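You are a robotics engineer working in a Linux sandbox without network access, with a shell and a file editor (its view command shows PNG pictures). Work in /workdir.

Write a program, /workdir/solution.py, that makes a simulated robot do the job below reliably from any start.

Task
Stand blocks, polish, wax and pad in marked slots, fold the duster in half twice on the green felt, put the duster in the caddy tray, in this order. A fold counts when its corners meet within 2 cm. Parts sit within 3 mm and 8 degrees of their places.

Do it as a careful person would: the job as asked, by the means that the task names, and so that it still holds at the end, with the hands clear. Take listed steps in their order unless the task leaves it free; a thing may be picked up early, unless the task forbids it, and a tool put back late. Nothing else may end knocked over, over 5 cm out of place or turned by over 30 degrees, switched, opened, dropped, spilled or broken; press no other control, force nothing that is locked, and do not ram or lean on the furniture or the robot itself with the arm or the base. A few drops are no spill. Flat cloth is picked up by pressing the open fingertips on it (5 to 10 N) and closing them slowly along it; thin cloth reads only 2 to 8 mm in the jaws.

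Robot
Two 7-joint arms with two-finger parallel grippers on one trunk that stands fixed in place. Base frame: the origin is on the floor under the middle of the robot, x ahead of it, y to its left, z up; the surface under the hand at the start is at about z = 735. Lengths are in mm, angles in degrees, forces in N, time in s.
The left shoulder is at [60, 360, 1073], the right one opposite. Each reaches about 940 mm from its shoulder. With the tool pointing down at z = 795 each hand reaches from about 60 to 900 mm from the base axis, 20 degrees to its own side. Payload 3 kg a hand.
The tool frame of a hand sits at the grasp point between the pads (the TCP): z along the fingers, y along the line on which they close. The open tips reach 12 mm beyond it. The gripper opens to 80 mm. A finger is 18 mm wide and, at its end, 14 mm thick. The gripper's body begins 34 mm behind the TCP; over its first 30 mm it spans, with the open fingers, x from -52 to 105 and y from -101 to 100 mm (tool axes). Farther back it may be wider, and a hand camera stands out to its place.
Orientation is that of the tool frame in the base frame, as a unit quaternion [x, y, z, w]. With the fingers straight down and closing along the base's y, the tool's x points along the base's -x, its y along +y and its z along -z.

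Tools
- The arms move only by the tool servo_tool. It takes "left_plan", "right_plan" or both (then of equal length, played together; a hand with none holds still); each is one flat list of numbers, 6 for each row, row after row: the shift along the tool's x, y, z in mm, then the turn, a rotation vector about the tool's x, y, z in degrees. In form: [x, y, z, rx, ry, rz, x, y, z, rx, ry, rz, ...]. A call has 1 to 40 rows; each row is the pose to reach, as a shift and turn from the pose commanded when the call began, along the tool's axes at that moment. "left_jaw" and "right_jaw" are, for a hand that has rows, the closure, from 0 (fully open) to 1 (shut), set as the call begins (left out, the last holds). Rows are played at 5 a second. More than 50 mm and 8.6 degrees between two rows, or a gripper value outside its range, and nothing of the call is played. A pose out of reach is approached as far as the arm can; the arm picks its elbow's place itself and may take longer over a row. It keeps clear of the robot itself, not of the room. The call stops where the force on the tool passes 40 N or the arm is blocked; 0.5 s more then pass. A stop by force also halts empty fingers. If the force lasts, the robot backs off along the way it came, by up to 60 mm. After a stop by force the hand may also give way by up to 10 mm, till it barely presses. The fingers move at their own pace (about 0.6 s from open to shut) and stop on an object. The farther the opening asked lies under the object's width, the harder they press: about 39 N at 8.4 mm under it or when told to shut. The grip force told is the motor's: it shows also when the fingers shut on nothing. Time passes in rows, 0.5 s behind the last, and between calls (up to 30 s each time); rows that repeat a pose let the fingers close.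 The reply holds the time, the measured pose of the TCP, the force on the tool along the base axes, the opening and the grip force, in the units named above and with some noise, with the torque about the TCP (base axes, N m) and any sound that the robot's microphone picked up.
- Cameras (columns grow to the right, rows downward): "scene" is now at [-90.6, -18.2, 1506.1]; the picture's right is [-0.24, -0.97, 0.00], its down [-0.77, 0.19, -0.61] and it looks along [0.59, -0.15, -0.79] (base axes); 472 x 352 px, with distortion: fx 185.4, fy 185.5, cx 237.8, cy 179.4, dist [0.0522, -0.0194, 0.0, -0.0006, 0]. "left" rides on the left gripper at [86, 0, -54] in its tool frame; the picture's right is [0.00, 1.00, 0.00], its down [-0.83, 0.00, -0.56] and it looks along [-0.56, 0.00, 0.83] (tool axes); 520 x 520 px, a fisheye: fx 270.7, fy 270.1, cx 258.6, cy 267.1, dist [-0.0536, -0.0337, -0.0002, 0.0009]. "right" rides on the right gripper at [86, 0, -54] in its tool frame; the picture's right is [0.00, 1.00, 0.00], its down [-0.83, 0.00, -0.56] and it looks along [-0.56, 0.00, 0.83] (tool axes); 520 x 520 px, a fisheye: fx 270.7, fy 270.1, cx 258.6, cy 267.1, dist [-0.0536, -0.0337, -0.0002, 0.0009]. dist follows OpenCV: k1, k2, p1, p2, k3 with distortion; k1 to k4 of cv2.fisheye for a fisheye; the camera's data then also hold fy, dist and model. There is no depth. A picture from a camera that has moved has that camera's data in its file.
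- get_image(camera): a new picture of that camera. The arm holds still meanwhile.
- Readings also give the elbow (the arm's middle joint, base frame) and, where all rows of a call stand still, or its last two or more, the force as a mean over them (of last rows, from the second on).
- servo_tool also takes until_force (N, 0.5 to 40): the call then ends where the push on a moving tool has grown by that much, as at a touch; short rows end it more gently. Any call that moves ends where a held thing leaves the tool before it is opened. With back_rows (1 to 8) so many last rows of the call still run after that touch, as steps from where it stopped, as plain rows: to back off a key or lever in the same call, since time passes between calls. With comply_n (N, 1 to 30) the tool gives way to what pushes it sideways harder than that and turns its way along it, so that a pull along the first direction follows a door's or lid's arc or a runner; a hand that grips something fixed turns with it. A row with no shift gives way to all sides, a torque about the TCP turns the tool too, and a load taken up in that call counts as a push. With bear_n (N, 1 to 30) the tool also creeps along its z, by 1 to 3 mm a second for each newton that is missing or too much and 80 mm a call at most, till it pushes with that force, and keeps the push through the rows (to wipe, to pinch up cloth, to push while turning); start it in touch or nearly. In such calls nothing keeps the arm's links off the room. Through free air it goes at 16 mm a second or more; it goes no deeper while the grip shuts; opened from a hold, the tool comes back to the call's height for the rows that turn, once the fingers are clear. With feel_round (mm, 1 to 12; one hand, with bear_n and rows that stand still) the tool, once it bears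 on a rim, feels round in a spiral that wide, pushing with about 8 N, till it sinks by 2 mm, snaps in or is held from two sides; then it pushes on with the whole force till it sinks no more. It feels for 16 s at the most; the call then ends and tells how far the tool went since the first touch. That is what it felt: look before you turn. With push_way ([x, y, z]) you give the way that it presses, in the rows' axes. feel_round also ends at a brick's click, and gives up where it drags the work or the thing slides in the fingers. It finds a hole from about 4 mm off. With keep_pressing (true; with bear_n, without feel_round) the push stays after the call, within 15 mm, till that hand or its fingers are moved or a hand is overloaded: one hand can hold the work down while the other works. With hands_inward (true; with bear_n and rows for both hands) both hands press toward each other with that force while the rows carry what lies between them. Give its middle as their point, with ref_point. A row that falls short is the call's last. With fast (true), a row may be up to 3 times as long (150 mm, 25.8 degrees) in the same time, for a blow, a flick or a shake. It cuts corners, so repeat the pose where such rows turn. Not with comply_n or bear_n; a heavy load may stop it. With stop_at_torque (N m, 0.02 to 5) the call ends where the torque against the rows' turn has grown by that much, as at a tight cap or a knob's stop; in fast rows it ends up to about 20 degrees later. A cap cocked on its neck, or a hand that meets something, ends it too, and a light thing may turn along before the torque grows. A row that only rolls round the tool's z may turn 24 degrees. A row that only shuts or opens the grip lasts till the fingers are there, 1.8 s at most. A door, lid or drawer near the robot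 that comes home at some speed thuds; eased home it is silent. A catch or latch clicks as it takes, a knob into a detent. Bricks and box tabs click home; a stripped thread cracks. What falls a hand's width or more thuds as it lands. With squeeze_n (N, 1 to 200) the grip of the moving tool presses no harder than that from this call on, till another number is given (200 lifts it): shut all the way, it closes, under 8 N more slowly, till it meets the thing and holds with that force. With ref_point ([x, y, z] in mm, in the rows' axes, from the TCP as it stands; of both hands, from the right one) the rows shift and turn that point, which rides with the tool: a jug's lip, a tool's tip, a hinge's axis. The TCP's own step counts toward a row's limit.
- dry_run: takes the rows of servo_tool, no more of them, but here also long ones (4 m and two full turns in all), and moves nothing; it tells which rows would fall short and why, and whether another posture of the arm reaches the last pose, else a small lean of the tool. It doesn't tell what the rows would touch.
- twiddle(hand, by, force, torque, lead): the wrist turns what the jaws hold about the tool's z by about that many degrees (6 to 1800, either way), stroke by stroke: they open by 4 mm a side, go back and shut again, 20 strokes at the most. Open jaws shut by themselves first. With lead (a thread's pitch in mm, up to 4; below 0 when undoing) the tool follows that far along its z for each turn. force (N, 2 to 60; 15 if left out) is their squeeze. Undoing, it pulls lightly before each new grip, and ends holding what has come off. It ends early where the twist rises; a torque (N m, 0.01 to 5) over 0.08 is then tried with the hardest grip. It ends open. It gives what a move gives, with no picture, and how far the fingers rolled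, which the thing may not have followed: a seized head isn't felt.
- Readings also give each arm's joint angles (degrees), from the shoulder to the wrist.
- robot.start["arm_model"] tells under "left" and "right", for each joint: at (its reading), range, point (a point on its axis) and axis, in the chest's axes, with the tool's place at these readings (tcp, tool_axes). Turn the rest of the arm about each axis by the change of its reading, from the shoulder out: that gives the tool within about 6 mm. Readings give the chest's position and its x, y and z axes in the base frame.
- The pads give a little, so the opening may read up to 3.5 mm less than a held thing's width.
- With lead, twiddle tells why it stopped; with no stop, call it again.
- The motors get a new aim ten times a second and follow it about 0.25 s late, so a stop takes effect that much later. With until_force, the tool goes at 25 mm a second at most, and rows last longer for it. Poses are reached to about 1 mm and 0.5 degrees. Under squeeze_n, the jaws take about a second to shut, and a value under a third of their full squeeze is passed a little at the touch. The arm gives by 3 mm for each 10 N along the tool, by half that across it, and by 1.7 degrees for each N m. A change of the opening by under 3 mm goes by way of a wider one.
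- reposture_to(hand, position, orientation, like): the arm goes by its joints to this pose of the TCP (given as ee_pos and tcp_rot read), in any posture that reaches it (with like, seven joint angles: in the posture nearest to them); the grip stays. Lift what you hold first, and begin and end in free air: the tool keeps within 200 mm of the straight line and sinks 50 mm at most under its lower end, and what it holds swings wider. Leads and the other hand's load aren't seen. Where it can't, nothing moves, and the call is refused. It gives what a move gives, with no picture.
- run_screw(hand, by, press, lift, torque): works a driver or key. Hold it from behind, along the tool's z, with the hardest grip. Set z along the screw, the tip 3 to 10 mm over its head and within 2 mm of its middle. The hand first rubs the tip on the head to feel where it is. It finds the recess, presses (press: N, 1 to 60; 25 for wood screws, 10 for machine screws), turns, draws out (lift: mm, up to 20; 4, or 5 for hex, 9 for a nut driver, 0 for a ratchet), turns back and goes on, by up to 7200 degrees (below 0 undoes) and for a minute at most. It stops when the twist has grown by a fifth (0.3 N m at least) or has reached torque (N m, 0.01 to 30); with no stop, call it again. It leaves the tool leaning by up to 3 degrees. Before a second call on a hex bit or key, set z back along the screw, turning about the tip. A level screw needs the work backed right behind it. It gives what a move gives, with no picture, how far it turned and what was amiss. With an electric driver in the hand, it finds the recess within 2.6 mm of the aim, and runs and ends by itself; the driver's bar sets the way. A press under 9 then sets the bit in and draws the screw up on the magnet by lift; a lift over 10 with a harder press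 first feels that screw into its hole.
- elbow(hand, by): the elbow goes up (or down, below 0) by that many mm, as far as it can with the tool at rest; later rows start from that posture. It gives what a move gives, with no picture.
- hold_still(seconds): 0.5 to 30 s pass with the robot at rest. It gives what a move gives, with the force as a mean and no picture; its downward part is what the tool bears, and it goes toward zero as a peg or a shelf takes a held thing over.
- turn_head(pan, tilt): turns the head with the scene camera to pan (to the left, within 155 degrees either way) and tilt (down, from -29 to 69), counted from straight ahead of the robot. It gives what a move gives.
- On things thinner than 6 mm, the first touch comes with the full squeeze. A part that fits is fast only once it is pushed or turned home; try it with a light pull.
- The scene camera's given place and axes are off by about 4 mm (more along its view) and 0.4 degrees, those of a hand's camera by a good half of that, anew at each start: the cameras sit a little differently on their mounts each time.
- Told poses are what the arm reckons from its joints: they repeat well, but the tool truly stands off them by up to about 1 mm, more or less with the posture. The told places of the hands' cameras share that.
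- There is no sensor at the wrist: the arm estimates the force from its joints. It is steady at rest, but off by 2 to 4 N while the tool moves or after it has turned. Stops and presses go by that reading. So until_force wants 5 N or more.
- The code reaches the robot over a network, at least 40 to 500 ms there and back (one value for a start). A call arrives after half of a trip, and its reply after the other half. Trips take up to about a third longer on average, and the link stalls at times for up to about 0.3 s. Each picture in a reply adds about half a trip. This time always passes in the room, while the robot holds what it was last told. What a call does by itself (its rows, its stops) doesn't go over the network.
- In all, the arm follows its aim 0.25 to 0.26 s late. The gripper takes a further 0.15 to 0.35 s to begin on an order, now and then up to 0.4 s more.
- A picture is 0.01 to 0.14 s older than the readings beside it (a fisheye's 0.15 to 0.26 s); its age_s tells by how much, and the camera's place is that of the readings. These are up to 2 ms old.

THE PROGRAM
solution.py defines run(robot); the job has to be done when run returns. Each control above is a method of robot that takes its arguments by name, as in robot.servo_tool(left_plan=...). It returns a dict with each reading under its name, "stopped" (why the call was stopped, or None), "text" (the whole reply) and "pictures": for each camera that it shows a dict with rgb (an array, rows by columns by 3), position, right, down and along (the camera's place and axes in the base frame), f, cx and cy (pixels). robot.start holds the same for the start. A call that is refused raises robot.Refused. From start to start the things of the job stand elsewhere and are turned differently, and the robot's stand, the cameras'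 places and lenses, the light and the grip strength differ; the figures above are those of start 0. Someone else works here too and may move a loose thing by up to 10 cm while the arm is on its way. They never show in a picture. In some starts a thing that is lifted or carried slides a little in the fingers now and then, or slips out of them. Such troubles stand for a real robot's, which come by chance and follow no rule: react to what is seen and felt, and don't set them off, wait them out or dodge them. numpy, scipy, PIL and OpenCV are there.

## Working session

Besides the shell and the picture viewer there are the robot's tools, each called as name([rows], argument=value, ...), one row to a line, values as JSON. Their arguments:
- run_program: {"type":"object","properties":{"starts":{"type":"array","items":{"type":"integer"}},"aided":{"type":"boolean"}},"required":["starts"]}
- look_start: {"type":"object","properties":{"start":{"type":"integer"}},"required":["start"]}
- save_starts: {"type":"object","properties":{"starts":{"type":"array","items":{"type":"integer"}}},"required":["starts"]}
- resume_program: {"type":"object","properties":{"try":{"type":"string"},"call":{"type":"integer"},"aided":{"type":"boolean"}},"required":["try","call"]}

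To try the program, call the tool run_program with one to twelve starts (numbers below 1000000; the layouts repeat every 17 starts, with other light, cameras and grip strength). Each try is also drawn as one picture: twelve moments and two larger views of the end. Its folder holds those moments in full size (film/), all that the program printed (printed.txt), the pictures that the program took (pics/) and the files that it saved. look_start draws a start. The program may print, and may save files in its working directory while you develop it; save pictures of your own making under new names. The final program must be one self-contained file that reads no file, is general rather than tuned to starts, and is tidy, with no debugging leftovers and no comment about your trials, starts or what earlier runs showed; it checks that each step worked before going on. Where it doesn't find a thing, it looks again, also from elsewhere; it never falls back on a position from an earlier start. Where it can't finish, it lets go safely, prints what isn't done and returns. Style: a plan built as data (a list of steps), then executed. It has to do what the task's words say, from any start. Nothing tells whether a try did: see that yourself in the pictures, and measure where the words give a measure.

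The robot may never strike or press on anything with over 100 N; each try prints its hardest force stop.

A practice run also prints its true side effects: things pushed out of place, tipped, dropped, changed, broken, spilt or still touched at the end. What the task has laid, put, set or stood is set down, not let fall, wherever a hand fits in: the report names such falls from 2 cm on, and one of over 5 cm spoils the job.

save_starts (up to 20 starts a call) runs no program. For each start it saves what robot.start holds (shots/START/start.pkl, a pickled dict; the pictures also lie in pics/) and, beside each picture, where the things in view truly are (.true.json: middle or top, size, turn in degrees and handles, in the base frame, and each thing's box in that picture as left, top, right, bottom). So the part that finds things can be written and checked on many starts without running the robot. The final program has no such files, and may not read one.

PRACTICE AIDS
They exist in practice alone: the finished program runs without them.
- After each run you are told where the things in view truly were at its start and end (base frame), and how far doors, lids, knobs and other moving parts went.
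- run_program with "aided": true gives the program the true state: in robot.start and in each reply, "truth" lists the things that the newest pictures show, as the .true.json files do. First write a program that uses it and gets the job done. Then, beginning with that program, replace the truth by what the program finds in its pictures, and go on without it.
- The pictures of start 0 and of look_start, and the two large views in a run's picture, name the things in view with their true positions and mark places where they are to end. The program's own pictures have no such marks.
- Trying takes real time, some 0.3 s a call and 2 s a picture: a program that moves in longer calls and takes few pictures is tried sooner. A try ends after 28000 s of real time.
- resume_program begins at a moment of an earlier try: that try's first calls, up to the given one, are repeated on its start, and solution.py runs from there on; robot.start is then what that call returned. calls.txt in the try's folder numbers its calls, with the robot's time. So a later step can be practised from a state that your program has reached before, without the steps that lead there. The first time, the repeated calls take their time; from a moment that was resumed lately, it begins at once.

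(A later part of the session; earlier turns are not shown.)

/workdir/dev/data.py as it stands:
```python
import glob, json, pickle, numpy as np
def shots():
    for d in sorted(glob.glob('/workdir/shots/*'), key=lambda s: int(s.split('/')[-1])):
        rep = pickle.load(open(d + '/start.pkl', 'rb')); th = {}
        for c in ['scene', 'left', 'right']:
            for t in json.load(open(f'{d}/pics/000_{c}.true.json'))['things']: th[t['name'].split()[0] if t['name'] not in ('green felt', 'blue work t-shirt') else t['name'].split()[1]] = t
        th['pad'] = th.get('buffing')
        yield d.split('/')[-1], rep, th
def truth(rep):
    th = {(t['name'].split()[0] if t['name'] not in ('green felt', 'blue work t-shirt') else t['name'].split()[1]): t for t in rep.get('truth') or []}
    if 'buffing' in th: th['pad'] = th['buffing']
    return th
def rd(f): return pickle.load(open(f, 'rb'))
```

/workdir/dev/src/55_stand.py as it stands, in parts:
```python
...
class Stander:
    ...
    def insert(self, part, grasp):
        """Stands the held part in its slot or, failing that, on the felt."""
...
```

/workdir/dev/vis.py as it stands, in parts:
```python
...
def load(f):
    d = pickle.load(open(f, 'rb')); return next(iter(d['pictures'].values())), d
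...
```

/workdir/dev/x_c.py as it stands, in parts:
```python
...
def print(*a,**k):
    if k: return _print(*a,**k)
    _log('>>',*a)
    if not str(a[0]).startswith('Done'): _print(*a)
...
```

```bash
cd /workdir; cat dev/src/55_stand.py
```

```text
# ---------------------------------------------------------------- standing the parts in the caddy

@dataclass
class Grasp:
    hand: str
    hold: Pose      # the tool in the part's frame
    width: float
    final: bool     # whether the part can go into its slot held like this

    @property
    def opening(self):
        return self.width + 14.0


class Stander:
    """Stands parts in their slots. Only the right hand reaches those; other grasps bring a part to the felt first."""

    def __init__(self, arms, bench):
        self.arms, self.bench = arms, bench
        self.misses = []

    def stand(self, parts):
        """Stands the parts in their slots, the handiest first."""
        bench = self.bench
        for _ in range(8 + 5 * len(parts)):
            loose = [part for part in parts if not bench.is_seated(part)]
            unplaced = set(PARTS) - set(bench.poses)
            if not loose:
                return
            if unplaced.issuperset(loose) or unplaced - bench.unseen:
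                bench.survey()
                for part in bench.unseen.intersection(loose):
                    self.look_into_slot(part)
                if not any(part in bench.poses for part in loose):
                    raise StepFailed(f"the {loose[0].name} is nowhere to be seen")
                continue
            for block in set(BLOCKS).intersection(bench.poses) - bench.ends_known:
                if bench.poses[block].tilt > 45:
                    bench.tell_ends(block)
            part, grasp = self.next_move([part for part in loose if part in bench.poses])
            if self.pick(part, grasp):
                if part in loose and grasp.final:
                    self.insert(part, grasp)
                else:
                    self.set_aside(part, grasp)
        loose = [part.name for part in parts if not bench.is_seated(part)]
        if loose:
            raise StepFailed(f"the {loose[0]} would not go into its slot")

    def next_move(self, wanted):
        """A wanted part and a grasp for it or, where all are hemmed in, a neighbour to take out of the way."""
        bench = self.bench
        rated = [(merit - 0.03 * bench.slots[part.name][1], part, grasp)
                 for part in wanted for merit, grasp in self.grasps(part)]
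        for part, pose in ({} if rated else bench.poses).items():
            distance = min(norm(pose.place - bench.poses[other].place) for other in wanted)
            if distance < 170 and not bench.is_seated(part):
                rated += [(merit - 0.3 * distance, part, grasp) for merit, grasp in self.grasps(part)]
        if not rated:
            raise StepFailed(f"no hand can get at the {wanted[0].name}")
        return max(rated, key=lambda move: move[0])[1:]

    def grasps(self, part):
        """The ways to take the part as it stands or lies, each with its merit."""
        bench, pose = self.bench, self.bench.poses[part]
        others = np.vstack([np.zeros((0, 3)), *bench.clouds(but=part).values()])
        slants = {0: 0} if pose.tilt < 15 else {0: 0, -38: -3, -46: -2, 54: -5, -90: -25, 90: -25}
        for yaw, (slant, bonus) in itertools.product(range(0, 360, 90 if part in BLOCKS else 10), slants.items()):
            width = part.SIZE[0] if part in BLOCKS and yaw % 180 else part.width
            hold = tool_pose(part.grip_height * UP, yaw)
            if slant:
                # A fallen part is taken above its middle, so that the fingertips stay off the table.
                upwards = np.sign(slant) * way(yaw) * (9.0 if part in BLOCKS else 2.0)
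                hold = tool_pose(at(upwards, part.grip_height - 1), yaw, slant)
            tool = self.levelled(pose) @ hold
            for hand in HANDS if tool.tilt > 122 else ():
                grasp = Grasp(hand, hold, width, hand == "right" and width == part.width and not slant)
                room = hand_clearance(tool, grasp.opening, others)
                if room > 3.0 and bench.fits(hand, tool, grasp.opening) and in_reach(hand, tool.at_height(TRAVEL_Z)):
                    twist = abs(yaw_of(hand, tool) - (90.0 if part not in BLOCKS and hand == "right" else 0.0))
                    missed = sum(hand == other and norm(tool.place - miss.place) < 15
                                 and norm(turn_vector(tool.axes.T @ miss.axes)) < 25 for other, miss in self.misses)
                    yield (min(room, 14) + 0.5 * min(hand_clearance(tool, grasp.opening, bench.duster), 12)
                           + 9 * grasp.final + bonus - 0.012 * twist - 15 * missed
                           - 0.1 * max(330 - stretch(hand, tool), 0)), grasp

    @staticmethod
    def levelled(pose):
        """The pose with a slight tilt taken out: a part that rests on a level surface has none."""
        nearest = pose.axes.T[abs(pose.axes[2]).argmax()]
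        error = np.degrees(np.cross(nearest * np.sign(nearest[2]), UP))
        middle = Pose(40 * UP, np.eye(3))
        return (pose @ middle).nudged(np.r_[0, 0, 0, error]) @ middle.inverse if norm(error) < 4 else pose

    def pick(self, part, grasp):
        """Looks at the part from close above, then takes it. Tells whether the hand holds it."""
        arms, bench, hand = self.arms, self.bench, grasp.hand
        arms.make_room_for(hand)
        planned = self.levelled(bench.poses[part]) @ grasp.hold
        self.misses.append((hand, planned))
        if not arms.travel({hand: planned.at_height(TRAVEL_Z)}, grasp.opening):
            return False
        known = set(bench.poses)
        bench.recheck_around(part, arms.look(hand))
        if set(bench.poses) != known:
            return False
        pose = self.levelled(bench.poses[part])
        tool = pose @ grasp.hold
        others = np.vstack([np.zeros((0, 3)), *bench.clouds(but=part).values()])
        if (norm(tool.place - planned.place) > 12 or norm(turn_vector(tool.axes.T @ planned.axes)) > 15
                or hand_clearance(tool, grasp.opening, others) < 2.0):
            return False
        del bench.poses[part]
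        way_out = UP - tool.axes[2, 1] * tool.axes[:, 1]
        above = tool.shifted(way_out / way_out[2] * (pose(part.skin)[:, 2].max() + TIP + 12 - tool.place[2]))
        arms.move({hand: above.at_height(TRAVEL_Z - 5)})
        if not arms.follow({hand: line(arms.pose(hand), above, 5.0) + line(above, tool, 5.0)}, until_force=8.0):
            arms.grip([hand], 0.0, squeeze_n=part.squeeze)
            if abs(arms.opening(hand) - grasp.width + 1) < 3.5:
                grasp.hold = pose.inverse @ arms.pose(hand)
                self.misses.pop()
                return True
            arms.grip([hand], max(grasp.opening, arms.opening(hand) + 10))
        arms.move({hand: above.at_height(TRAVEL_Z)}, 20.0)
        return False

    def is_holding(self, grasp):
        return abs(self.arms.opening(grasp.hand) - grasp.width + 1) < 5.0

    def carry(self, part, grasp, goal):
        """Takes the held part over the goal (a pose of the tool), low and round things. Tells if it's still held."""
        arms, hand, relief = self.arms, grasp.hand, self.bench.relief()
        start = arms.pose(hand)
        turning = [start, *swing(hand, start, goal)]
        route = [Pose(place, np.eye(3)) for place in at(self.bench.route(relief, start.place, goal.place, 17.0), 0.0)]
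        count = max(len(turning), len(route)) - 1
        path = [Pose(there.place, turned.axes) for there, turned in zip(*(arms.spread(p, count) for p in (route, turning)))]
        points = np.vstack([grasp.hold.inverse(part.skin), hand_points(grasp.width) - 10 * UP])
        tops = relief.widened(12.0)
        tops += np.where(tops > FELT_Z + 2, 22.0, 14.0)
        heights = np.array([(tops[relief.cells(pose(points))] - pose(points)[:, 2]).max() for pose in path])
        heights = ndimage.maximum_filter1d(heights, 3)
        path = [pose.at_height((heights - 15.0 * abs(np.arange(count + 1) - i)).max()) for i, pose in enumerate(path)]
        stopped = arms.follow({hand: line(start, path[0], 17.0) + path[1:] + path[-1:]})
        if stopped and self.is_holding(grasp):
            arms.move({hand: arms.pose(hand).at_height(heights.max() + 20)}, 20.0)
            arms.move({hand: goal.at_height(heights.max() + 20)}, 20.0)
        if not self.is_holding(grasp):
            arms.let_go(hand)
            return False
        return True

    def measure_hold(self, part, grasp, view):
        """Corrects, from a picture, how the part sits in the jaws. Tells whether it was seen there."""
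        def fitted(guess, sigma):
            pose, support = part.fit([view], [view.field], guess, sigma, view.tool.axes, (4, 3, 2.5),
                                     grasp.hold.place[2])
            return support * part.likeness([view], [view.field], pose)[0], pose

        fits = [fitted(view.tool @ grasp.hold.inverse, (1.5, 1, 0.5, 1, 2, 1.5))]
        if fits[0][0] < 0.7:
            shifts = at(grid(np.arange(-16, 17, 1.5), np.arange(-9, 25, 1.5)).reshape(-1, 2), 0.0)[:, (0, 2, 1)]
            shifts, leans = shifts @ view.tool.axes.T, np.arange(-24, 25, 3)
            leaning = [view.tool @ Pose(np.zeros(3), turn((0, lean, 0))) @ grasp.hold.inverse for lean in leans]
            scores = np.array([part.likeness([view], [view.field], pose, shifts) for pose in leaning])
            for i in {len(leans) // 2, *np.argsort(-scores.max(1))[:4]}:
                merit, pose = fitted(leaning[i].shifted(shifts[scores[i].argmax()]), (2, 1, 2, 1, 3, 1.5))
                fits.append((merit * (0.82 - abs(leans[i]) / 120), pose))
        merit, pose = max(fits, key=lambda fit: fit[0])
        if merit > 0.12:
            # Distance along the line of sight is what a picture tells least well: small changes of it are dropped.
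            sunk = view.tool.inverse(pose.place)[2] - grasp.hold.inverse.place[2]
            if abs(sunk) < 3.5:
                pose = pose.shifted(view.tool.axes @ (0.6, 0.0, -1.0) * sunk)
            grasp.hold = pose.inverse @ view.tool
        return merit > 0.12

    def tool_for(self, part, grasp, goal, yaw):
        """The tool's pose that brings the held part to the goal, with the part turned so as to come nearest to yaw."""
        off = wrap(yaw + 90.0 - heading((goal @ grasp.hold).axes[:, 1]))
        twist = off if isinstance(part, Round) else 180.0 * round(off / 180.0)
        return goal @ Pose(np.zeros(3), spin(twist)) @ grasp.hold

    def over_slot(self, part, grasp, gap):
        """The tool's pose at which the part's foot is that far over the rim of its slot."""
        yaw = heading(self.bench.caddy.axes[:, 0]) + (90.0 if isinstance(part, Round) else 0.0)
        return self.tool_for(part, grasp, self.bench.seat(part), yaw).shifted((Caddy.SLOT_DEPTH + gap) * UP)

    def sight(self, part, grasp):
        """Measures the held part and the caddy in one picture. Tells whether both were seen."""
        view = self.arms.look(grasp.hand)
        return (self.measure_hold(part, grasp, view)
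                and self.bench.track_caddy(view, [(view.tool @ grasp.hold.inverse)(part.skin)]))

    def insert(self, part, grasp):
        """Stands the held part in its slot or, failing that, on the felt."""
        arms, hand = self.arms, grasp.hand
        if not self.carry(part, grasp, self.over_slot(part, grasp, 0.0)):
            return
        for aside in ((0, 0), (0, 0), (1.0, 0.6), (-1.0, -0.6), (-0.7, 0.8), (0.7, -0.8)):
            if not self.line_up(part, grasp):
                break
            if self.try_slot(part, grasp, aside):
                arms.grip([hand], grasp.width + 8.0)
                arms.move({hand: arms.pose(hand).shifted(14 * UP)})
                arms.grip([hand], grasp.width + 22.0)
                arms.move({hand: arms.pose(hand).at_height(TRAVEL_Z + 10)}, 20.0)
                self.bench.check_seated(part, arms.look(hand))
                return
            arms.move({hand: self.over_slot(part, grasp, 9.0)}, 15.0)
        if self.is_holding(grasp):
            self.set_aside(part, grasp)
        else:
            arms.let_go(hand)
            self.look_into_slot(part)

    def line_up(self, part, grasp):
        """Brings the held part close over its slot by sight. Tells whether that worked."""
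        arms, hand = self.arms, grasp.hand
        for _ in range(5):
            if not self.is_holding(grasp):
                break
            if not self.sight(part, grasp):
                arms.move({hand: arms.pose(hand).at_height(min(arms.pose(hand).place[2] + 60, TABLE_Z + 270))}, 20.0)
                continue
            goal = self.over_slot(part, grasp, 9.0)
            off = goal.place - arms.pose(hand).place
            if norm(off[:2]) < 3.5 and abs(off[2]) < 16.0:
                return True
            if norm(off[:2]) < 8.0 or self.carry(part, grasp, goal):
                arms.move({hand: goal}, 15.0)
        return False

    def try_slot(self, part, grasp, aside):
        """Lowers the part, a little aside of where its slot was seen if asked. Tells whether it went in."""
        arms, hand = self.arms, grasp.hand

        def depth():
            return self.over_slot(part, grasp, 0.0).place[2] - arms.pose(hand).place[2]

        def sunk_to(goal):
            return arms.pose(hand).shifted((depth() - goal) * UP)

        arms.trim(hand, self.over_slot(part, grasp, 2.5) @ Pose(at(aside, 0.0), np.eye(3)))
        entered, home = sunk_to(3.5), Caddy.SLOT_DEPTH + 4.0
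        arms.follow({hand: line(arms.pose(hand), entered, 1.5) + line(entered, sunk_to(home), 3.0)}, until_force=7.0)
        for force in (10.0, 14.0):
            if 3.0 < depth() < Caddy.SLOT_DEPTH - 2.0:
                arms.touch(hand, sunk_to(home), force, 3.0)
        if abs(depth()) < 4.0:
            grasp.hold = grasp.hold.shifted(-depth() * UP)
        return depth() > Caddy.SLOT_DEPTH - 9.0 and self.is_holding(grasp)

    def look_into_slot(self, part):
        self.arms.make_room_for("right")
        slot = self.bench.seat(part)
        self.bench.check_seated(part, self.bench.view_from("right", slot, (-50, 0, 220), 0.0, 10.0))

    def set_aside(self, part, grasp):
        """Stands the held part on a free spot of the felt; held from its side, it is laid there, top to the right."""
        arms, bench, hand = self.arms, self.bench, grasp.hand
        others = np.vstack([bench.duster, *bench.clouds().values(), bench.caddy.place])
        rests = [Pose(np.zeros(3), spin(yaw)) for yaw in range(-180, 180, 30)]
        if grasp.hold.tilt < 110:
            lying = tool_pose(np.zeros(3)) @ grasp.hold.inverse
            rests = [Pose(-lying(part.skin)[:, 2].min() * UP, spin(yaw - heading(lying.axes[:, 2]))) @ lying
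                     for yaw in (-120, -90, -60, 90)]
        rated = []
        for spot in bench.felt(at(grid(np.arange(-120, 121, 30), np.arange(-90, 121, 30)).reshape(-1, 2), 0.0)):
            room = norm((others - spot)[:, :2]).min()
            for goal in (rest.shifted(spot) for rest in rests):
                tool, now = goal @ grasp.hold, arms.pose(hand)
                if 300 < stretch(hand, tool) < 660 and bench.fits(hand, tool, grasp.opening):
                    effort = abs(yaw_of(hand, tool) - yaw_of(hand, now)) + norm(spot - now.place)
                    rated.append((min(room, 110) + 4 * min(hand_clearance(tool, grasp.opening, others), 25)
                                  - 0.05 * effort, goal))
        rated.sort(key=lambda pair: -pair[0])
        goal = next((goal for _, goal in rated[:200:8] if arms.can_reach(hand, goal @ grasp.hold)), None)
        if not goal:
            self.misses.append((hand, arms.pose(hand)))
        elif self.carry(part, grasp, goal @ grasp.hold):
            arms.move({hand: (goal @ grasp.hold).shifted(14 * UP)}, 15.0)
            if self.is_holding(grasp):
                bench.poses[part] = goal
        arms.let_go(hand)
```

```bash
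cd /workdir; cat dev/x_c.py dev/x_e.py dev/dbg.py dev/tail.py; cat dev/sm.py dev/cl.py dev/lg.sh; nproc; ls runs | tail -12
```

```text
# cloth tracing and experiment helpers
def D(): return _S['truth']['duster']
def OC(): return np.array(D()['own_corners'],float)
def dl(tag):
    if 'duster' not in _S['truth']: return _log(tag)
    d=D(); c=OC(); _log(tag,'open',d['lies_open'],'top',d['top_z'],str(c.astype(int).tolist()).replace(' ',''),' '.join('%d%d:%d'%(j,i,norm(c[i]-c[j])) for i in range(4) for j in range(i)))
def F(arms,h): return np.array(arms.readings[h+'_contact_force'])
def jaws(arms,hs=HANDS): return [(arms.opening(h),arms.readings[h+'_grip_force']) for h in hs]
def setup(robot,felt=(514,-106),err=(3.552, 0.589, -1.928, -0.099, 0.0, 0.281)):
    arms=Arms(robot); b=Bench(arms); _S['arms']=arms
    b.felt=Pose(at(felt,FELT_Z),np.eye(3)); b.caddy=Pose(at(np.add(felt,(28,-330)),Caddy.TOP_Z),np.eye(3))
    b.slots=dict(zip([p.name for p in PARTS],Caddy.SLOTS+[h for h,_ in Caddy.HOLES])); b.poses={p:b.seat(p) for p in PARTS}
    arms.mount_error["right"]=np.array(err)
    return arms,b,Folder(arms,b)
_flook=Folder.outline
def overview(self,*a,**k):
    o=_flook(self,*a,**k); dl('look %.2f'%o.share)
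    if o.share>.1:
        t=np.array([c.tip for c in o.quad(180)])
        _log('  ',' '.join('(%d,%d)a%d/%.1f'%(*c.tip,c.angle,c.likeness) for c in o.corners),'sides',norm(t-np.roll(t,-1,0)).round(),'edge' if o.near_edge else '','FLAT' if o.is_flat else '')
    return o
Folder.outline=overview
def _t2(cls,name,after):
    f=getattr(cls,name)
    def g(self,*a,**k):
        r=f(self,*a,**k); _log(name,_fmt(r),after(self,*a)); return r
    setattr(cls,name,g)
_t2(ClothHands,'shut',lambda s,t,*a:(jaws(s.arms,t),[s.arms.pose(h).place.round() for h in t]))
_t2(ClothHands,'tauten',lambda s,*a:jaws(s.arms))
_t2(ClothHands,'lay',lambda s,*a:jaws(s.arms))
_t2(Bench,'measure_caddy',lambda s:('ERR',s.felt.place[:2].round().tolist(),s.arms.mount_error['right'].round(3).tolist()))
_print=print
def print(*a,**k):
    if k: return _print(*a,**k)
    _log('>>',*a)
    if not str(a[0]).startswith('Done'): _print(*a)
def _see(f,t):
    if _S.get('see'): f.arms.look(_S['see']); dl(t); _log('    ',jaws(f.arms),[float(f.arms.pose(h).place[2]) for h in HANDS])
_t2(ClothHands,'reach',lambda s,t,*a:[F(s.arms,h) for h in t])
_look0=Folder.look
def _guard(self,*a):
    if self.arms.readings['time']-_S.setdefault('t0',self.arms.readings['time'])>_S.get('limit',460): raise TimeoutError('cloth time limit')
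    return _look0(self,*a)
Folder.look=_guard
def run(robot):
    arms,b,f=setup(robot,(564,-56),[0.214,-0.537,3.932,-0.137,-0.116,0.238])
    execute(build_plan(b,Stander(arms,b),f)[5:],f.set_down,0); arms.park(*HANDS)

# ---- development only
import pickle as _pk, time as _tm, sys as _sys
np.set_printoptions(suppress=True, precision=1, linewidth=200)
_T0 = _tm.time(); _S = dict(n=0, calls=0, truth={}, arms=None)
def _log(*a):
    print('[%d %.0fs w%.0f]' % (_S['calls'], _S['arms'].readings['time'] if _S['arms'] else 0, _tm.time() - _T0), *a, file=_LOG); _LOG.flush()
_LOG = open('log.txt', 'w')
def _note(rep):
    _S['calls'] += 1
    for t in rep.get('truth') or []: _S['truth'][t['name']] = t
def _look(self, camera):
    rep = self.robot.get_image(camera=camera); _note(rep); _S['arms'] = self
    who = _sys._getframe(1).f_code.co_name
    d = {k: v for k, v in self.readings.items() if k not in ('pictures', 'arm_model', 'text')}; d.update(rep)
    if camera in HANDS: d['fix'] = self.mount_error[camera]
    _pk.dump(d, open('p%03d_%s_%s.pkl' % (_S['calls'], camera, who.strip('<>')), 'wb'))
    return self.view(camera, rep)
Arms.look = _look
def _servo(self, **order):
    rep = self.robot.servo_tool(**order); _note(rep); _S['arms'] = self
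    self.readings.update(rep)
    extra = [l for l in rep['text'].split('\n') if any(w in l for w in ('sound', 'heard', 'short', 'felt', 'slid')) and not l.startswith('stopped')]
    if rep['stopped'] or extra:
        hs = [h for h in HANDS if h + '_plan' in order]
        _log('   stop:', (rep['stopped'] or '').split('; the commanded')[0].replace('the force on the tool changed by as much as was asked', 'touch').replace('the held thing left the tool','LEFT').replace('stopped in ',''), [e[:200] for e in extra], *['%s %.1f/%.0fN' % (self.pose(h).place.round(), self.opening(h), self.readings[h+'_grip_force']) for h in hs])
    return rep['stopped']
Arms.servo = _servo
def _fmt(v):
    if isinstance(v, Part): return v.name
    if isinstance(v, Pose): return 'P(%s %s)' % (v.place, turn_vector(v.axes))
    if isinstance(v, Grasp): i = v.hold.inverse; return 'G(%s w%.0f %s foot %s up %s)' % (v.hand, v.width, v.final, i.place, np.degrees(i.axes[:2, 2]))
    if isinstance(v, View): return 'V'
    if isinstance(v, (tuple, list)): return '(' + ', '.join(map(_fmt, v[:8])) + ')'
    if isinstance(v, dict): return '{' + ', '.join('%s: %s' % (_fmt(a), _fmt(b)) for a, b in v.items()) + '}'
    if isinstance(v, np.ndarray): return str(v).replace('\n', '') if v.size < 14 else 'arr'
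    if isinstance(v, float): return '%.2f' % v
    return str(v)[:200]
def _tr(part):
    t = next((t for n, t in _S['truth'].items() if part.name.split()[0] in n.split() and 'foot_top_z' in t), None)
    return t and 'TRUE %s yaw %s tilt %s' % (t['centre'], t['yaw'], t['tilt'])
def _trace(cls, name, after=None):
    f = getattr(cls, name)
    def g(self, *a, **k):
        r = f(self, *a, **k)
        if name == 'unwind': _S['calls'] += 1
        _log(name, _fmt(a), '->', _fmt(r), after(self, *a) if after else '')
        return r
    setattr(cls, name, g)
_pp = lambda s, p, *a: '%s %s' % (_fmt(s.poses.get(p)), _tr(p))
_trace(Arms, 'unwind', lambda s, h: s.readings[h + '_joint angles'])
_trace(Bench, 'measure_caddy', lambda s: _fmt((s.felt, s.caddy, s.arms.mount_error['right'])))
for _n in ('search', 'recheck', 'check_seated', 'tell_ends'): _trace(Bench, _n, _pp)
_trace(Bench, 'survey')
_trace(Bench, 'track_caddy', lambda s, *a: _fmt(s.caddy))
for _n in ('pick', 'measure_hold', 'try_slot', 'set_aside', 'carry'): _trace(Stander, _n, lambda s, p, *a: _tr(p))

_run = run
def run(robot):
    import traceback
    try: _run(robot)
    except Exception as e:
        _log(traceback.format_exc()); print('CRASH', repr(e)[:200], traceback.extract_tb(e.__traceback__)[-1][1:3])
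#!/usr/bin/env python3
"""sm.py RUN: short summary of each start"""
import sys,glob,re
for d in sorted(glob.glob('/workdir/runs/%s_*'%sys.argv[1]),key=lambda d:int(d.split('start')[1])):
    L=open(d+'/log.txt').read().split('\n'); out=[]; last=''; sides=''; cloth=False
    for l in L:
        m=re.match(r'\[(\d+) (\d+)s w(\d+)\] (.*)',l)
        if not m: continue
        n,t,w,x=m.groups()
        if x.startswith('look'): cloth=True; last=' '.join(re.findall(r'\d\d:(\d+)',x))
        if 'sides' in x: sides=re.sub(r'[. ]+',' ',x.split('sides')[1].split(']')[0].strip(' ['))
        if x.startswith('shut'): out.append('j'+'/'.join(re.findall(r'\(([\d.]+), [\d.]+\)',x)))
        if x.startswith('tauten'): out.append('t%d'%float(x.split()[1]))
        if x.startswith('lay False'): out.append('LAYFAIL')
        if 'stop:' in x and 'touch' not in x:
            out.append(('slip' if 'LEFT' in x else 'meet' if 'would meet' in x else 'reach' if 'out of reach' in x else 'FORCE' if 'force' in x else 'stop')+'@'+n)
        if x.startswith('>> Done'):
            k=x.split()
            if 'fold' in x or 'tray' in x: out.append('%s@%s<%s|%s>'%('F2' if 'again' in x else 'F1' if 'fold' in x else 'TRAY',n,last,sides))
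            elif 'pad' in x: out.append('PARTS@%s(%ss)'%(n,t))
            elif 'spread' in x: out.append('FLAT@'+n)
        elif x.startswith('>>'): out.append('!@%s %s<%s|%s>'%(n,x[3:].split(':')[-1][:50],last,sides))
        if 'Traceback' in x: out.append('CRASH@'+n)
    print(d.split('/')[-1],'%ss w%s:'%(t,w),' '.join(out))
#!/usr/bin/env python3
"""cl.py RUN [px] [max per start] [starts..]: one row of cloth looks for each start"""
import sys,glob,os,re; sys.path.insert(0,'/workdir/dev')
from lib import *
px=int(sys.argv[2]) if len(sys.argv)>2 else 150; n=int(sys.argv[3]) if len(sys.argv)>3 else 9; ims=[]
for d in sorted(glob.glob('/workdir/runs/%s_*'%sys.argv[1]),key=lambda d:int(d.split('start')[1])):
    s=d.split('start')[1]
    if sys.argv[4:] and s not in sys.argv[4:]: continue
    L=[l for l in open(d+'/log.txt') if re.search(r'\] (look |shut|lay)',l)]
    ns=[int(l[1:].split()[0]) for l,m in zip(L,L[1:]+['']) if '] look' in l and '] look' not in m]
    row=[thumb(glob.glob(d+'/p%03d_*'%k)[0],px,215,'%s:%d'%(s,k)) for k in ns]
    ims+=row+[np.zeros((px,px,3),np.uint8)]*(-len(row)%n)
save('/tmp/m.png',tile(ims,n))
#!/bin/bash
# lg.sh RUN START FROM TO
awk -v a=$3 -v b=$4 '{n=substr($1,2)+0} n>=a && n<=b' /workdir/runs/$1_start$2/log.txt | sed -E 's/ [0-9]+s w[0-9]+\]/]/; s/array//g; s/ hand out of reach, approached as far as the arm can//; s/the force on the tool passed its limit at/F/; s/\(the readings are from after the stop\)//; s/ +/ /g' | cut -c1-${5:-200}
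2
049_start1
050_start1
051_start1
052_start1
053_start1
054_start16
055_start0
055_start12
055_start16
055_start2
055_start5
055_start9
```

```bash
cd /workdir/dev; ./sm.py 055; ./cl.py 055 150 10; cat lib.py | head -80
```

```text
055_start0 837s w2172: PARTS@181(334s) j1.9 j1.9 t296 j1.8 t222 j1.9 t292 j1.9 t243 j0.0 j1.8 t234 meet@318 meet@321 j2.1 t348 j1.6 t215 j1.9 j7.3 t232 CRASH@407 !@407 CRASH TimeoutError('cloth time limit') (2065, '_gu<144 112 36 36 173 140|216 92 230 44 >
055_start2 802s w2096: PARTS@175(340s) reach@180 reach@183 j2.8 slip@217 j2.4 t188 j0.0 j1.8 t204 j0.0 j2.8 t252 j1.8 t251 j1.8 t332 j1.8 t212 j2.8 t289 CRASH@367 !@367 CRASH TimeoutError('cloth time limit') (2065, '_gu<239 376 277 206 261 205|280 273 229 205 >
055_start5 966s w2135: PARTS@234(462s) j1.8 j1.8 t280 j1.8 t207 meet@299 j1.8/2.4 t164 j1.8 j2.1 t287 j1.8 t230 j1.8/1.8 t202 FLAT@416 j1.8/1.8 CRASH@436 !@436 CRASH TimeoutError('cloth time limit') (2065, '_gu<233 366 283 277 350 215|288 252 298 264 >
055_start9 788s w1923: PARTS@169(306s) j2.6 j0.0 j2.0 t269 j0.0 j0.0 slip@251 j1.8 t212 meet@265 j2.0/2.0 t232 FLAT@295 j2.0/2.0 F1@318<5 294 293 294 293 9|150 298 148 304 > j1.8 meet@335 !@335  the hands did not keep hold of the duster.<5 294 293 294 293 9|150 298 148 303 > j2.0 j2.0 t347 j2.6 t337 CRASH@400 !@400 CRASH TimeoutError('cloth time limit') (2065, '_gu<104 382 284 219 119 199|202 350 49 209 >
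055_start12 922s w2210: slip@35 meet@105 meet@106 meet@107 meet@111 meet@112 meet@113 meet@121 meet@122 meet@123 meet@131 meet@132 meet@133 meet@141 meet@142 meet@143 reach@151 reach@153 reach@155 PARTS@246(438s) j1.9 FORCE@275 FORCE@276 j0.0 FORCE@284 FORCE@285 FORCE@286 FORCE@287 j0.0 FORCE@294 FORCE@295 FORCE@296 FORCE@297 FORCE@299 j0.0 FORCE@312 j0.0 FORCE@320 FORCE@321 FORCE@323 j1.9 t272 meet@337 meet@340 j2.5 t220 j10.2 t214 j0.0 j2.1 t337 j1.2 t262 FORCE@441 FORCE@442 FORCE@443 FORCE@444 FORCE@445 j1.9/1.9 t239 FLAT@459 j1.9/2.1 CRASH@479 !@479 CRASH TimeoutError('cloth time limit') (2065, '_gu<231 362 286 282 373 237|288 265 299 267 >
055_start16 814s w2393: PARTS@193(348s) j3.1 j0.0 j1.6 t305 meet@248 meet@251 j6.6 slip@264 meet@274 meet@277 j10.5 t289 j2.0 t313 j2.0 t196 j2.0 t299 meet@359 meet@362 j2.0 t211 j2.0/2.3 t209 CRASH@408 !@408 CRASH TimeoutError('cloth time limit') (2065, '_gu<249 317 238 200 352 265|267 220 272 268 >
import glob as _g
for _f in sorted(_g.glob('/workdir/dev/src/*.py')): exec(compile(open(_f).read(), _f, 'exec'))
from data import *
from vis import save, tile
np.set_printoptions(suppress=True, precision=2, linewidth=200)
def mkview(rep, cam=None, fix=np.zeros(6)):
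    cam = cam or next(iter(rep['pictures']))
    if cam == 'scene': return View(rep['pictures'][cam])
    p = rep['pictures'][cam]
    if cam + '_ee_pos' in rep:
        return View(p, Pose(np.array(rep[cam + '_ee_pos']), Rotation.from_quat(rep[cam + '_tcp_rot']).as_matrix()), rep[cam + '_width'], rep.get('fix', fix))
    A = np.array([p['right'], p['down'], p['along']]).T @ np.array([[0, 1, 0], [-.8269, 0, -.5623], [-.5623, 0, .8269]])
    return View(p, Pose(p['position'] - A @ [85.2, 0.2, -54.4], A), rep.get('w', 80), fix)
def draw(view, pts, im=None, col=(255, 0, 255), k=2):
    im = cv2.resize(view.rgb, None, fx=k, fy=k, interpolation=cv2.INTER_CUBIC) if im is None else im
    for u, v in view.project(pts): cv2.circle(im, (int(round((u + .5) * k - .5)), int(round((v + .5) * k - .5))), 1, col, -1)
    return im
def thumb(f,px=340,half=190,tag=None):
    r=rd(f); v=mkview(r); t=truth(r).get('duster') if r.get('truth') else None
    if 'view_from' in f:
        c=np.array(t['centre'][:2]) if t else v.eye.place[:2]+(20,0)
        g=np.linspace(half,-half,px); im=sample(v.rgb,v.project(at(c+grid(g,g),FELT_Z+3))).copy()
        for i,k in enumerate(t['own_corners'] if t else []):
            k=np.array(k); k=v.eye.place+(k-v.eye.place)*(FELT_Z+3-v.eye.place[2])/(k[2]-v.eye.place[2])
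            q=((half-(k[:2]-c))/(2*half)*(px-1))[::-1].round().astype(int); cv2.circle(im,tuple(map(int,q)),2,(255,0,0),-1); cv2.putText(im,str(i),(int(q[0])+4,int(q[1])),0,.4,(255,0,0))
    elif '_see' in f: im=cv2.resize(v.rgb[250:450,160:360],(px,px),interpolation=cv2.INTER_CUBIC)
    else: im=cv2.resize(v.rgb[70:450,70:450],(px,px),interpolation=cv2.INTER_AREA)
    cv2.putText(im,tag or f.split('/')[-1][1:4],(2,11),0,.42,(255,255,255)); return im
```

View /tmp/m.png

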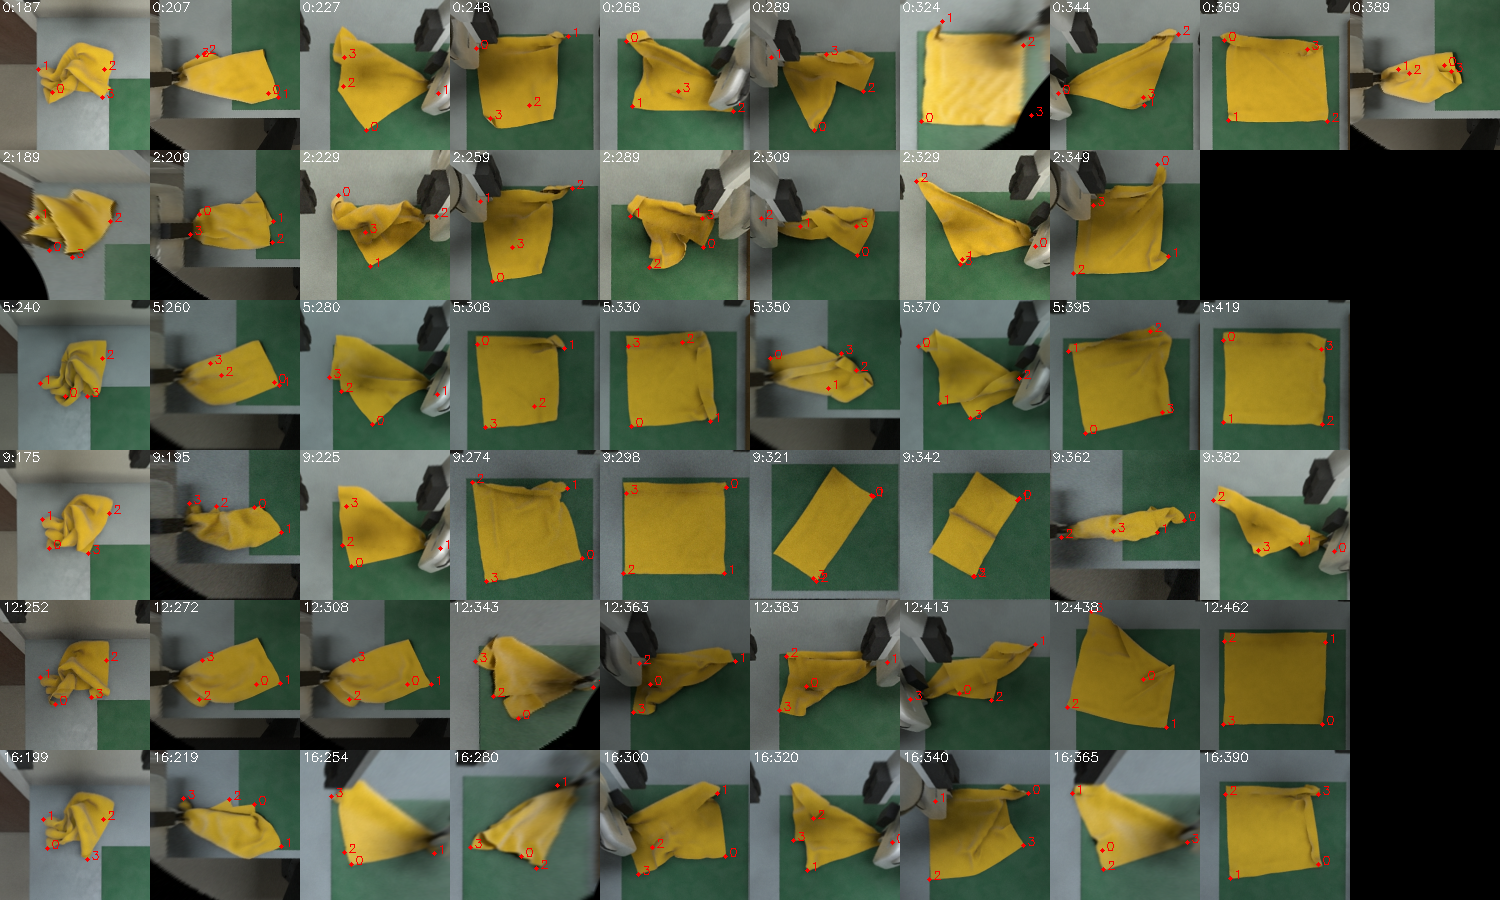

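```bash
cd /workdir/dev; ./lg.sh 055 12 270 325 260; python3 - <<'E'
import sys,glob; sys.path.insert(0,'.')
from lib import *
for f in sorted(glob.glob('../runs/055_start12/p*.pkl'))[-16:]:
    r=rd(f); print(f.split('/')[-1], r['right_ee_pos'], r['right_joint angles'], r['right_elbow'], r['right_contact_force'])
E
sed -n 272,290p ../runs/055_start12/calls.txt | cut -c1-250; ls ../runs/055_start12 | head -5; ls ../runs/055_start12/film
```

```text
[270] lay True [(1.9, 21.8), (80.0, 0.1)]
[272] look 0.45 open 0.42 top 767.0 [[354,-37,742],[356,-105,739],[310,133,736],[423,122,738]] 01:68 02:175 12:242 03:173 13:236 23:113
[272] (357,-106)a90/0.9 (489,-37)a95/1.0 (378,202)a159/0.0 (355,209)a129/0.0 (286,129)a113/0.6 sides [246. 149. 265. 117.] 
[274] reach True [([ 0.4, 0.2, -0.6])]
[275] stop: row 5 (right hand): F 40 N [] [371. -69. 752.] 43.9/0N
[276] stop: row 1 (right hand): F 40 N [] [371. -68. 751.] 38.9/0N
[281] shut False ([(0.0, 17.0)], [([371., -69., 754.])])
[284] stop: row 5 (right hand): F 40 N [] [371. -68. 752.] 43.9/0N
[285] stop: row 1 (right hand): F 40 N [] [371. -68. 751.] 34.0/0N
[286] stop: row 1 (right hand): F 40 N [] [371. -68. 751.] 32.1/0N
[287] stop: row 1 (right hand): F 40 N [] [371. -68. 751.] 22.3/0N
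[291] shut False ([(0.0, 17.4)], [([370., -68., 755.])])
[294] stop: row 5 (right hand): F 40 N [] [372. -69. 751.] 44.1/0N
[295] stop: row 1 (right hand): F 40 N [] [372. -69. 751.] 39.1/0N
[296] stop: row 1 (right hand): F 40 N [] [371. -69. 752.] 26.7/0N
[297] stop: row 1 (right hand): F 40 N [] [371. -69. 752.] 21.8/0N
[299] stop: row 1 (right hand): F 40 N [] [371. -69. 751.] 4.6/0N
[302] shut False ([(0.0, 16.9)], [([371., -69., 755.])])
[308] look 0.44 open 0.42 top 767.0 [[355,-37,743],[352,-105,738],[310,134,736],[423,122,738]] 01:68 02:176 12:242 03:173 13:237 23:113
[308] (290,126)a118/0.3 (351,-106)a76/0.9 (483,-40)a99/1.0 (377,201)a166/0.0 (353,209)a127/0.0 sides [240. 148. 264. 115.] 
[310] reach True [([ 0.1, -0.3, -1.1])]
[312] stop: row 1 (right hand): F 40 N [] [370. -58. 751.] 33.9/0N
[317] shut False ([(0.0, 16.8)], [([370., -57., 754.])])
[320] stop: row 5 (right hand): F 40 N [] [369. -58. 751.] 43.4/0N
[321] stop: row 1 (right hand): F 40 N [] [368. -58. 751.] 36.3/0N
[323] stop: row 1 (right hand): F 40 N [] [369. -58. 752.] 20.1/0N
p227_right_insert.pkl [420.6, -484.9, 879.8] [-40.8, -6.1, 22.8, 159.7, 4.6, 25.8, -112.1] [113.1, -363.1, 1394.9] [0.8, 1.0, -1.2]
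p229_right_pick.pkl [351.1, -3.5, 868.7] [-7.8, 13.1, 55.8, 144.4, -22.7, 30.3, -22.3] [185.1, -308.2, 1370.1] [-1.2, -0.2, 0.0]
p235_right_sight.pkl [419.4, -562.1, 834.3] [-75.7, 9.8, 42.4, 153.4, -19.9, 20.1, -104.6] [142.1, -457.1, 1374.0] [-1.1, 0.1, -1.6]
p246_right_insert.pkl [421.1, -562.4, 880.5] [-77.9, -1.7, 49.2, 153.8, 1.5, 27.4, -120.0] [130.0, -390.0, 1390.2] [-0.3, -0.7, -2.3]
p249_right_view_from.pkl [531.3, -135.6, 1007.8] [-80.7, -32.3, 95.8, 117.3, 36.1, 76.2, -1.5] [113.0, -172.9, 1336.1] [2.3, 1.7, -3.8]
p252_left_view_from.pkl [420.4, -550.2, 985.4] [-78.6, -26.5, 51.4, 149.7, 26.7, 50.9, -47.8] [104.9, -254.2, 1378.8] [1.6, 2.6, -1.5]
p272_right_view_from.pkl [467.2, -200.7, 991.0] [-65.5, -33.0, 79.5, 132.4, 35.5, 75.5, -7.7] [67.9, -181.0, 1345.8] [1.6, -0.1, -2.8]
p308_right_view_from.pkl [467.5, -199.6, 993.8] [-64.9, -32.2, 79.1, 132.2, 34.6, 75.3, -7.0] [68.0, -184.9, 1348.9] [2.0, 3.5, -2.8]
p343_left_view_from.pkl [535.0, -247.4, 755.4] [-119.7, -38.7, 140.4, 132.2, 57.5, 28.2, -91.9] [228.0, -170.9, 1279.7] [2.0, 0.0, 0.6]
p363_right_view_from.pkl [467.7, -198.9, 992.6] [-38.6, -9.3, 57.3, 134.3, 13.5, 65.9, 10.4] [97.9, -301.1, 1391.9] [4.1, 2.0, -1.4]
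p383_left_view_from.pkl [621.8, -238.0, 758.1] [-28.8, 46.7, 39.2, 115.6, -50.6, 36.6, -45.2] [324.9, -446.0, 1243.1] [-0.4, -1.8, 9.0]
p413_right_view_from.pkl [467.4, -201.9, 992.7] [-81.8, 22.6, 104.0, 134.1, -16.8, 67.1, 34.5] [154.0, -449.9, 1372.1] [3.2, 0.4, 0.4]
p433_left_view_from.pkl [537.0, -240.9, 755.7] [-29.8, 37.5, 36.8, 132.0, -53.2, 26.7, -14.3] [296.9, -439.0, 1284.1] [-1.8, 0.9, 4.9]
p438_right_view_from.pkl [530.1, -135.9, 1006.0] [-32.4, 10.1, 58.3, 119.8, -3.7, 65.6, 28.2] [180.0, -353.0, 1376.9] [2.2, 1.7, -2.8]
p459_right_view_from.pkl [531.5, -135.9, 1006.3] [-6.1, 6.5, 30.8, 119.6, 1.7, 65.6, 24.1] [170.1, -328.9, 1378.9] [2.7, 1.8, -1.3]
p462_right_view_from.pkl [530.6, -135.7, 1006.3] [-6.1, 6.4, 30.8, 119.7, 1.8, 65.6, 24.0] [169.0, -329.1, 1379.0] [2.6, 1.8, -0.4]
272 490.2 s servo_tool
273 492.7 s servo_tool
274 492.8 s get_image
275 493.1 s dry_run
276 496.5 s servo_tool
277 498.9 s servo_tool
278 501.2 s servo_tool
279 503.1 s servo_tool
280 504.7 s servo_tool
281 506.3 s servo_tool
282 507.8 s servo_tool
283 508.8 s servo_tool
284 510.6 s servo_tool
285 511.7 s servo_tool
286 513.1 s servo_tool
287 514.8 s servo_tool
288 516.3 s servo_tool
289 517.6 s servo_tool
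290 519.9 s servo_tool
calls.txt
film
film.png
log.txt
p003_right_view_from.pkl
00_0s.png
01_39s.png
02_66s.png
03_106s.png
04_161s.png
05_225s.png
06_284s.png
07_398s.png
08_555s.png
09_727s.png
10_810s.png
11_922s.png
```

```bash
cd /workdir/dev; python3 - <<'E'
import sys,glob,pickle; sys.path.insert(0,'.')
from lib import *
s=pickle.load(open('../shots/0/start.pkl','rb'))
for h in ('left','right'):
    m=s['arm_model'][h]; print(h, m if not isinstance(m,dict) else {k:v for k,v in m.items()})
E
./lg.sh 055 12 325 345 200;  ./lg.sh 055 12 438 450 200
```

```text
left {'at': [31.64, -14.7, 9.11, 135.43, 2.69, 59.1, 39.08], 'range': [[-164.0, 164.0], [-99.0, 99.0], [-164.0, 164.0], [6.0, 174.0], [-164.0, 164.0], [-33.0, 179.0], [-209.0, 119.0]], 'point': [[60.0, 360.0, 0.0], [60.0, 360.0, 0.0], [-8.3, 402.0, 305.7], [52.0, 349.6, 326.3], [338.2, 112.2, 199.9], [338.2, 112.2, 199.9], [406.6, 56.7, 93.0]], 'axis': [[0.0, 0.0, -1.0], [0.5245, 0.8514, 0.0], [0.216, -0.1331, -0.9673], [0.6483, 0.7604, 0.0402], [-0.6663, 0.5409, 0.5133], [0.6303, 0.7764, -0.0001], [-0.0002, 0.0002, 1.0]], 'slides': [False, False, False, False, False, False, False], 'tcp': [406.6, 56.7, -7.0], 'tool_axes': [[-1.0, -0.0001, -0.0002], [-0.0001, 1.0, -0.0002], [0.0002, -0.0002, -1.0]]}
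right {'at': [2.31, -3.28, 0.03, 137.06, 0.02, 46.2, 2.29], 'range': [[-164.0, 164.0], [-99.0, 99.0], [-164.0, 164.0], [6.0, 174.0], [-164.0, 164.0], [-33.0, 179.0], [-209.0, 119.0]], 'point': [[60.0, -360.0, 0.0], [60.0, -360.0, 0.0], [41.9, -360.7, 315.5], [124.2, -357.4, 320.2], [458.3, -343.7, 114.1], [458.3, -343.7, 114.1], [546.3, -340.1, 7.2]], 'axis': [[0.0, 0.0, 1.0], [-0.0404, 0.9992, 0.0], [-0.0572, -0.0023, 0.9984], [-0.0409, 0.9992, 0.0], [0.7215, 0.0295, -0.6918], [-0.0406, 0.9992, 0.0002], [0.0005, 0.0003, -1.0]], 'slides': [False, False, False, False, False, False, False], 'tcp': [546.3, -340.1, -92.8], 'tool_axes': [[-1.0, -0.0006, -0.0005], [-0.0006, 1.0, 0.0003], [0.0005, 0.0003, -1.0]]}
[327] shut True ([(1.9, 21.8)], [([369., -58., 754.])])
[330] stop: row 10 (left hand): touch [] [ 318. 8. 1047.] 1.9/22N [ 318. -270. 1048.] 1.9/22N
[331] tauten 272.90 [(1.9, 21.3), (1.9, 22.5)]
[334] lay True [(1.9, 22.1), (1.9, 22.1)]
[337] stop: ['left: row 7 (row 7: the arm would meet the other arm; short by 10.0 mm and 5.0 degrees)'] [595. -31. 918.] 80.0/0N
[339] unwind (left) -> None [-2.3, -22.4, 2.3, 149.4, 1.0, 53.1, -0.6]
[340] stop: ['left: row 9 (row 9: the arm would meet the other arm; short by 32.0 mm and 1.0 degrees)'] [464. 12. 999.] 80.0/0N
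[342] unwind (left) -> None [-4.3, -22.4, 4.5, 149.2, 1.9, 53.2, -1.5]
[343] look 0.46 open 0.44 top 760.0 [[433,-66,750],[522,-283,747],[498,-9,738],[599,42,738]] 01:234 02:87 12:275 03:198 13:334 23:113
[343] (544,-267)a61/0.8 (670,-60)a129/0.1 (664,-10)a145/0.0 (599,36)a88/0.8 (499,-12)a98/1.0 (436,-66)a100/0.8 sides [228. 242. 120. 193.] 
[345] reach True [([1.5, 0.1, 0.3])]
[438] look 0.80 open 0.77 top 761.0 [[499,-164,748],[362,-233,738],[420,56,736],[696,-15,740]] 01:153 02:234 12:294 03:247 13:398 23:285
[438] (360,-231)a95/1.0 (541,-253)a113/0.2 (698,-9)a75/0.9 (421,57)a88/1.0 sides [295. 183. 290. 284.] edge 
[440] reach True [([-0.8, -0.9, 1.2]), ([-0.3, 1.1, -0.4])]
[441] stop: row 5 (right hand): F 40 N [] [440. 23. 751.] 43.9/0N [ 392. -207. 751.] 43.9/0N
[442] stop: row 1 (right hand): F 40 N [] [440. 23. 751.] 38.5/0N [ 392. -207. 750.] 37.2/0N
[443] stop: row 1 (right hand): F 40 N [] [441. 22. 751.] 28.6/0N [ 392. -207. 750.] 29.2/0N
[444] stop: row 1 (right hand): F 40 N [] [441. 22. 750.] 22.3/0N [ 391. -208. 751.] 22.3/0N
[445] stop: row 1 (right hand): F 40 N [] [441. 22. 751.] 22.3/0N [ 391. -208. 750.] 22.3/1N
[447] shut True ([(1.9, 21.3), (1.9, 22.0)], [([441., 22., 751.]), ([ 392., -208., 751.])])
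[450] stop: row 4 (left hand): touch [] [ 318. -10. 1048.] 1.9/22N [ 318. -254. 1047.] 1.9/22N
```

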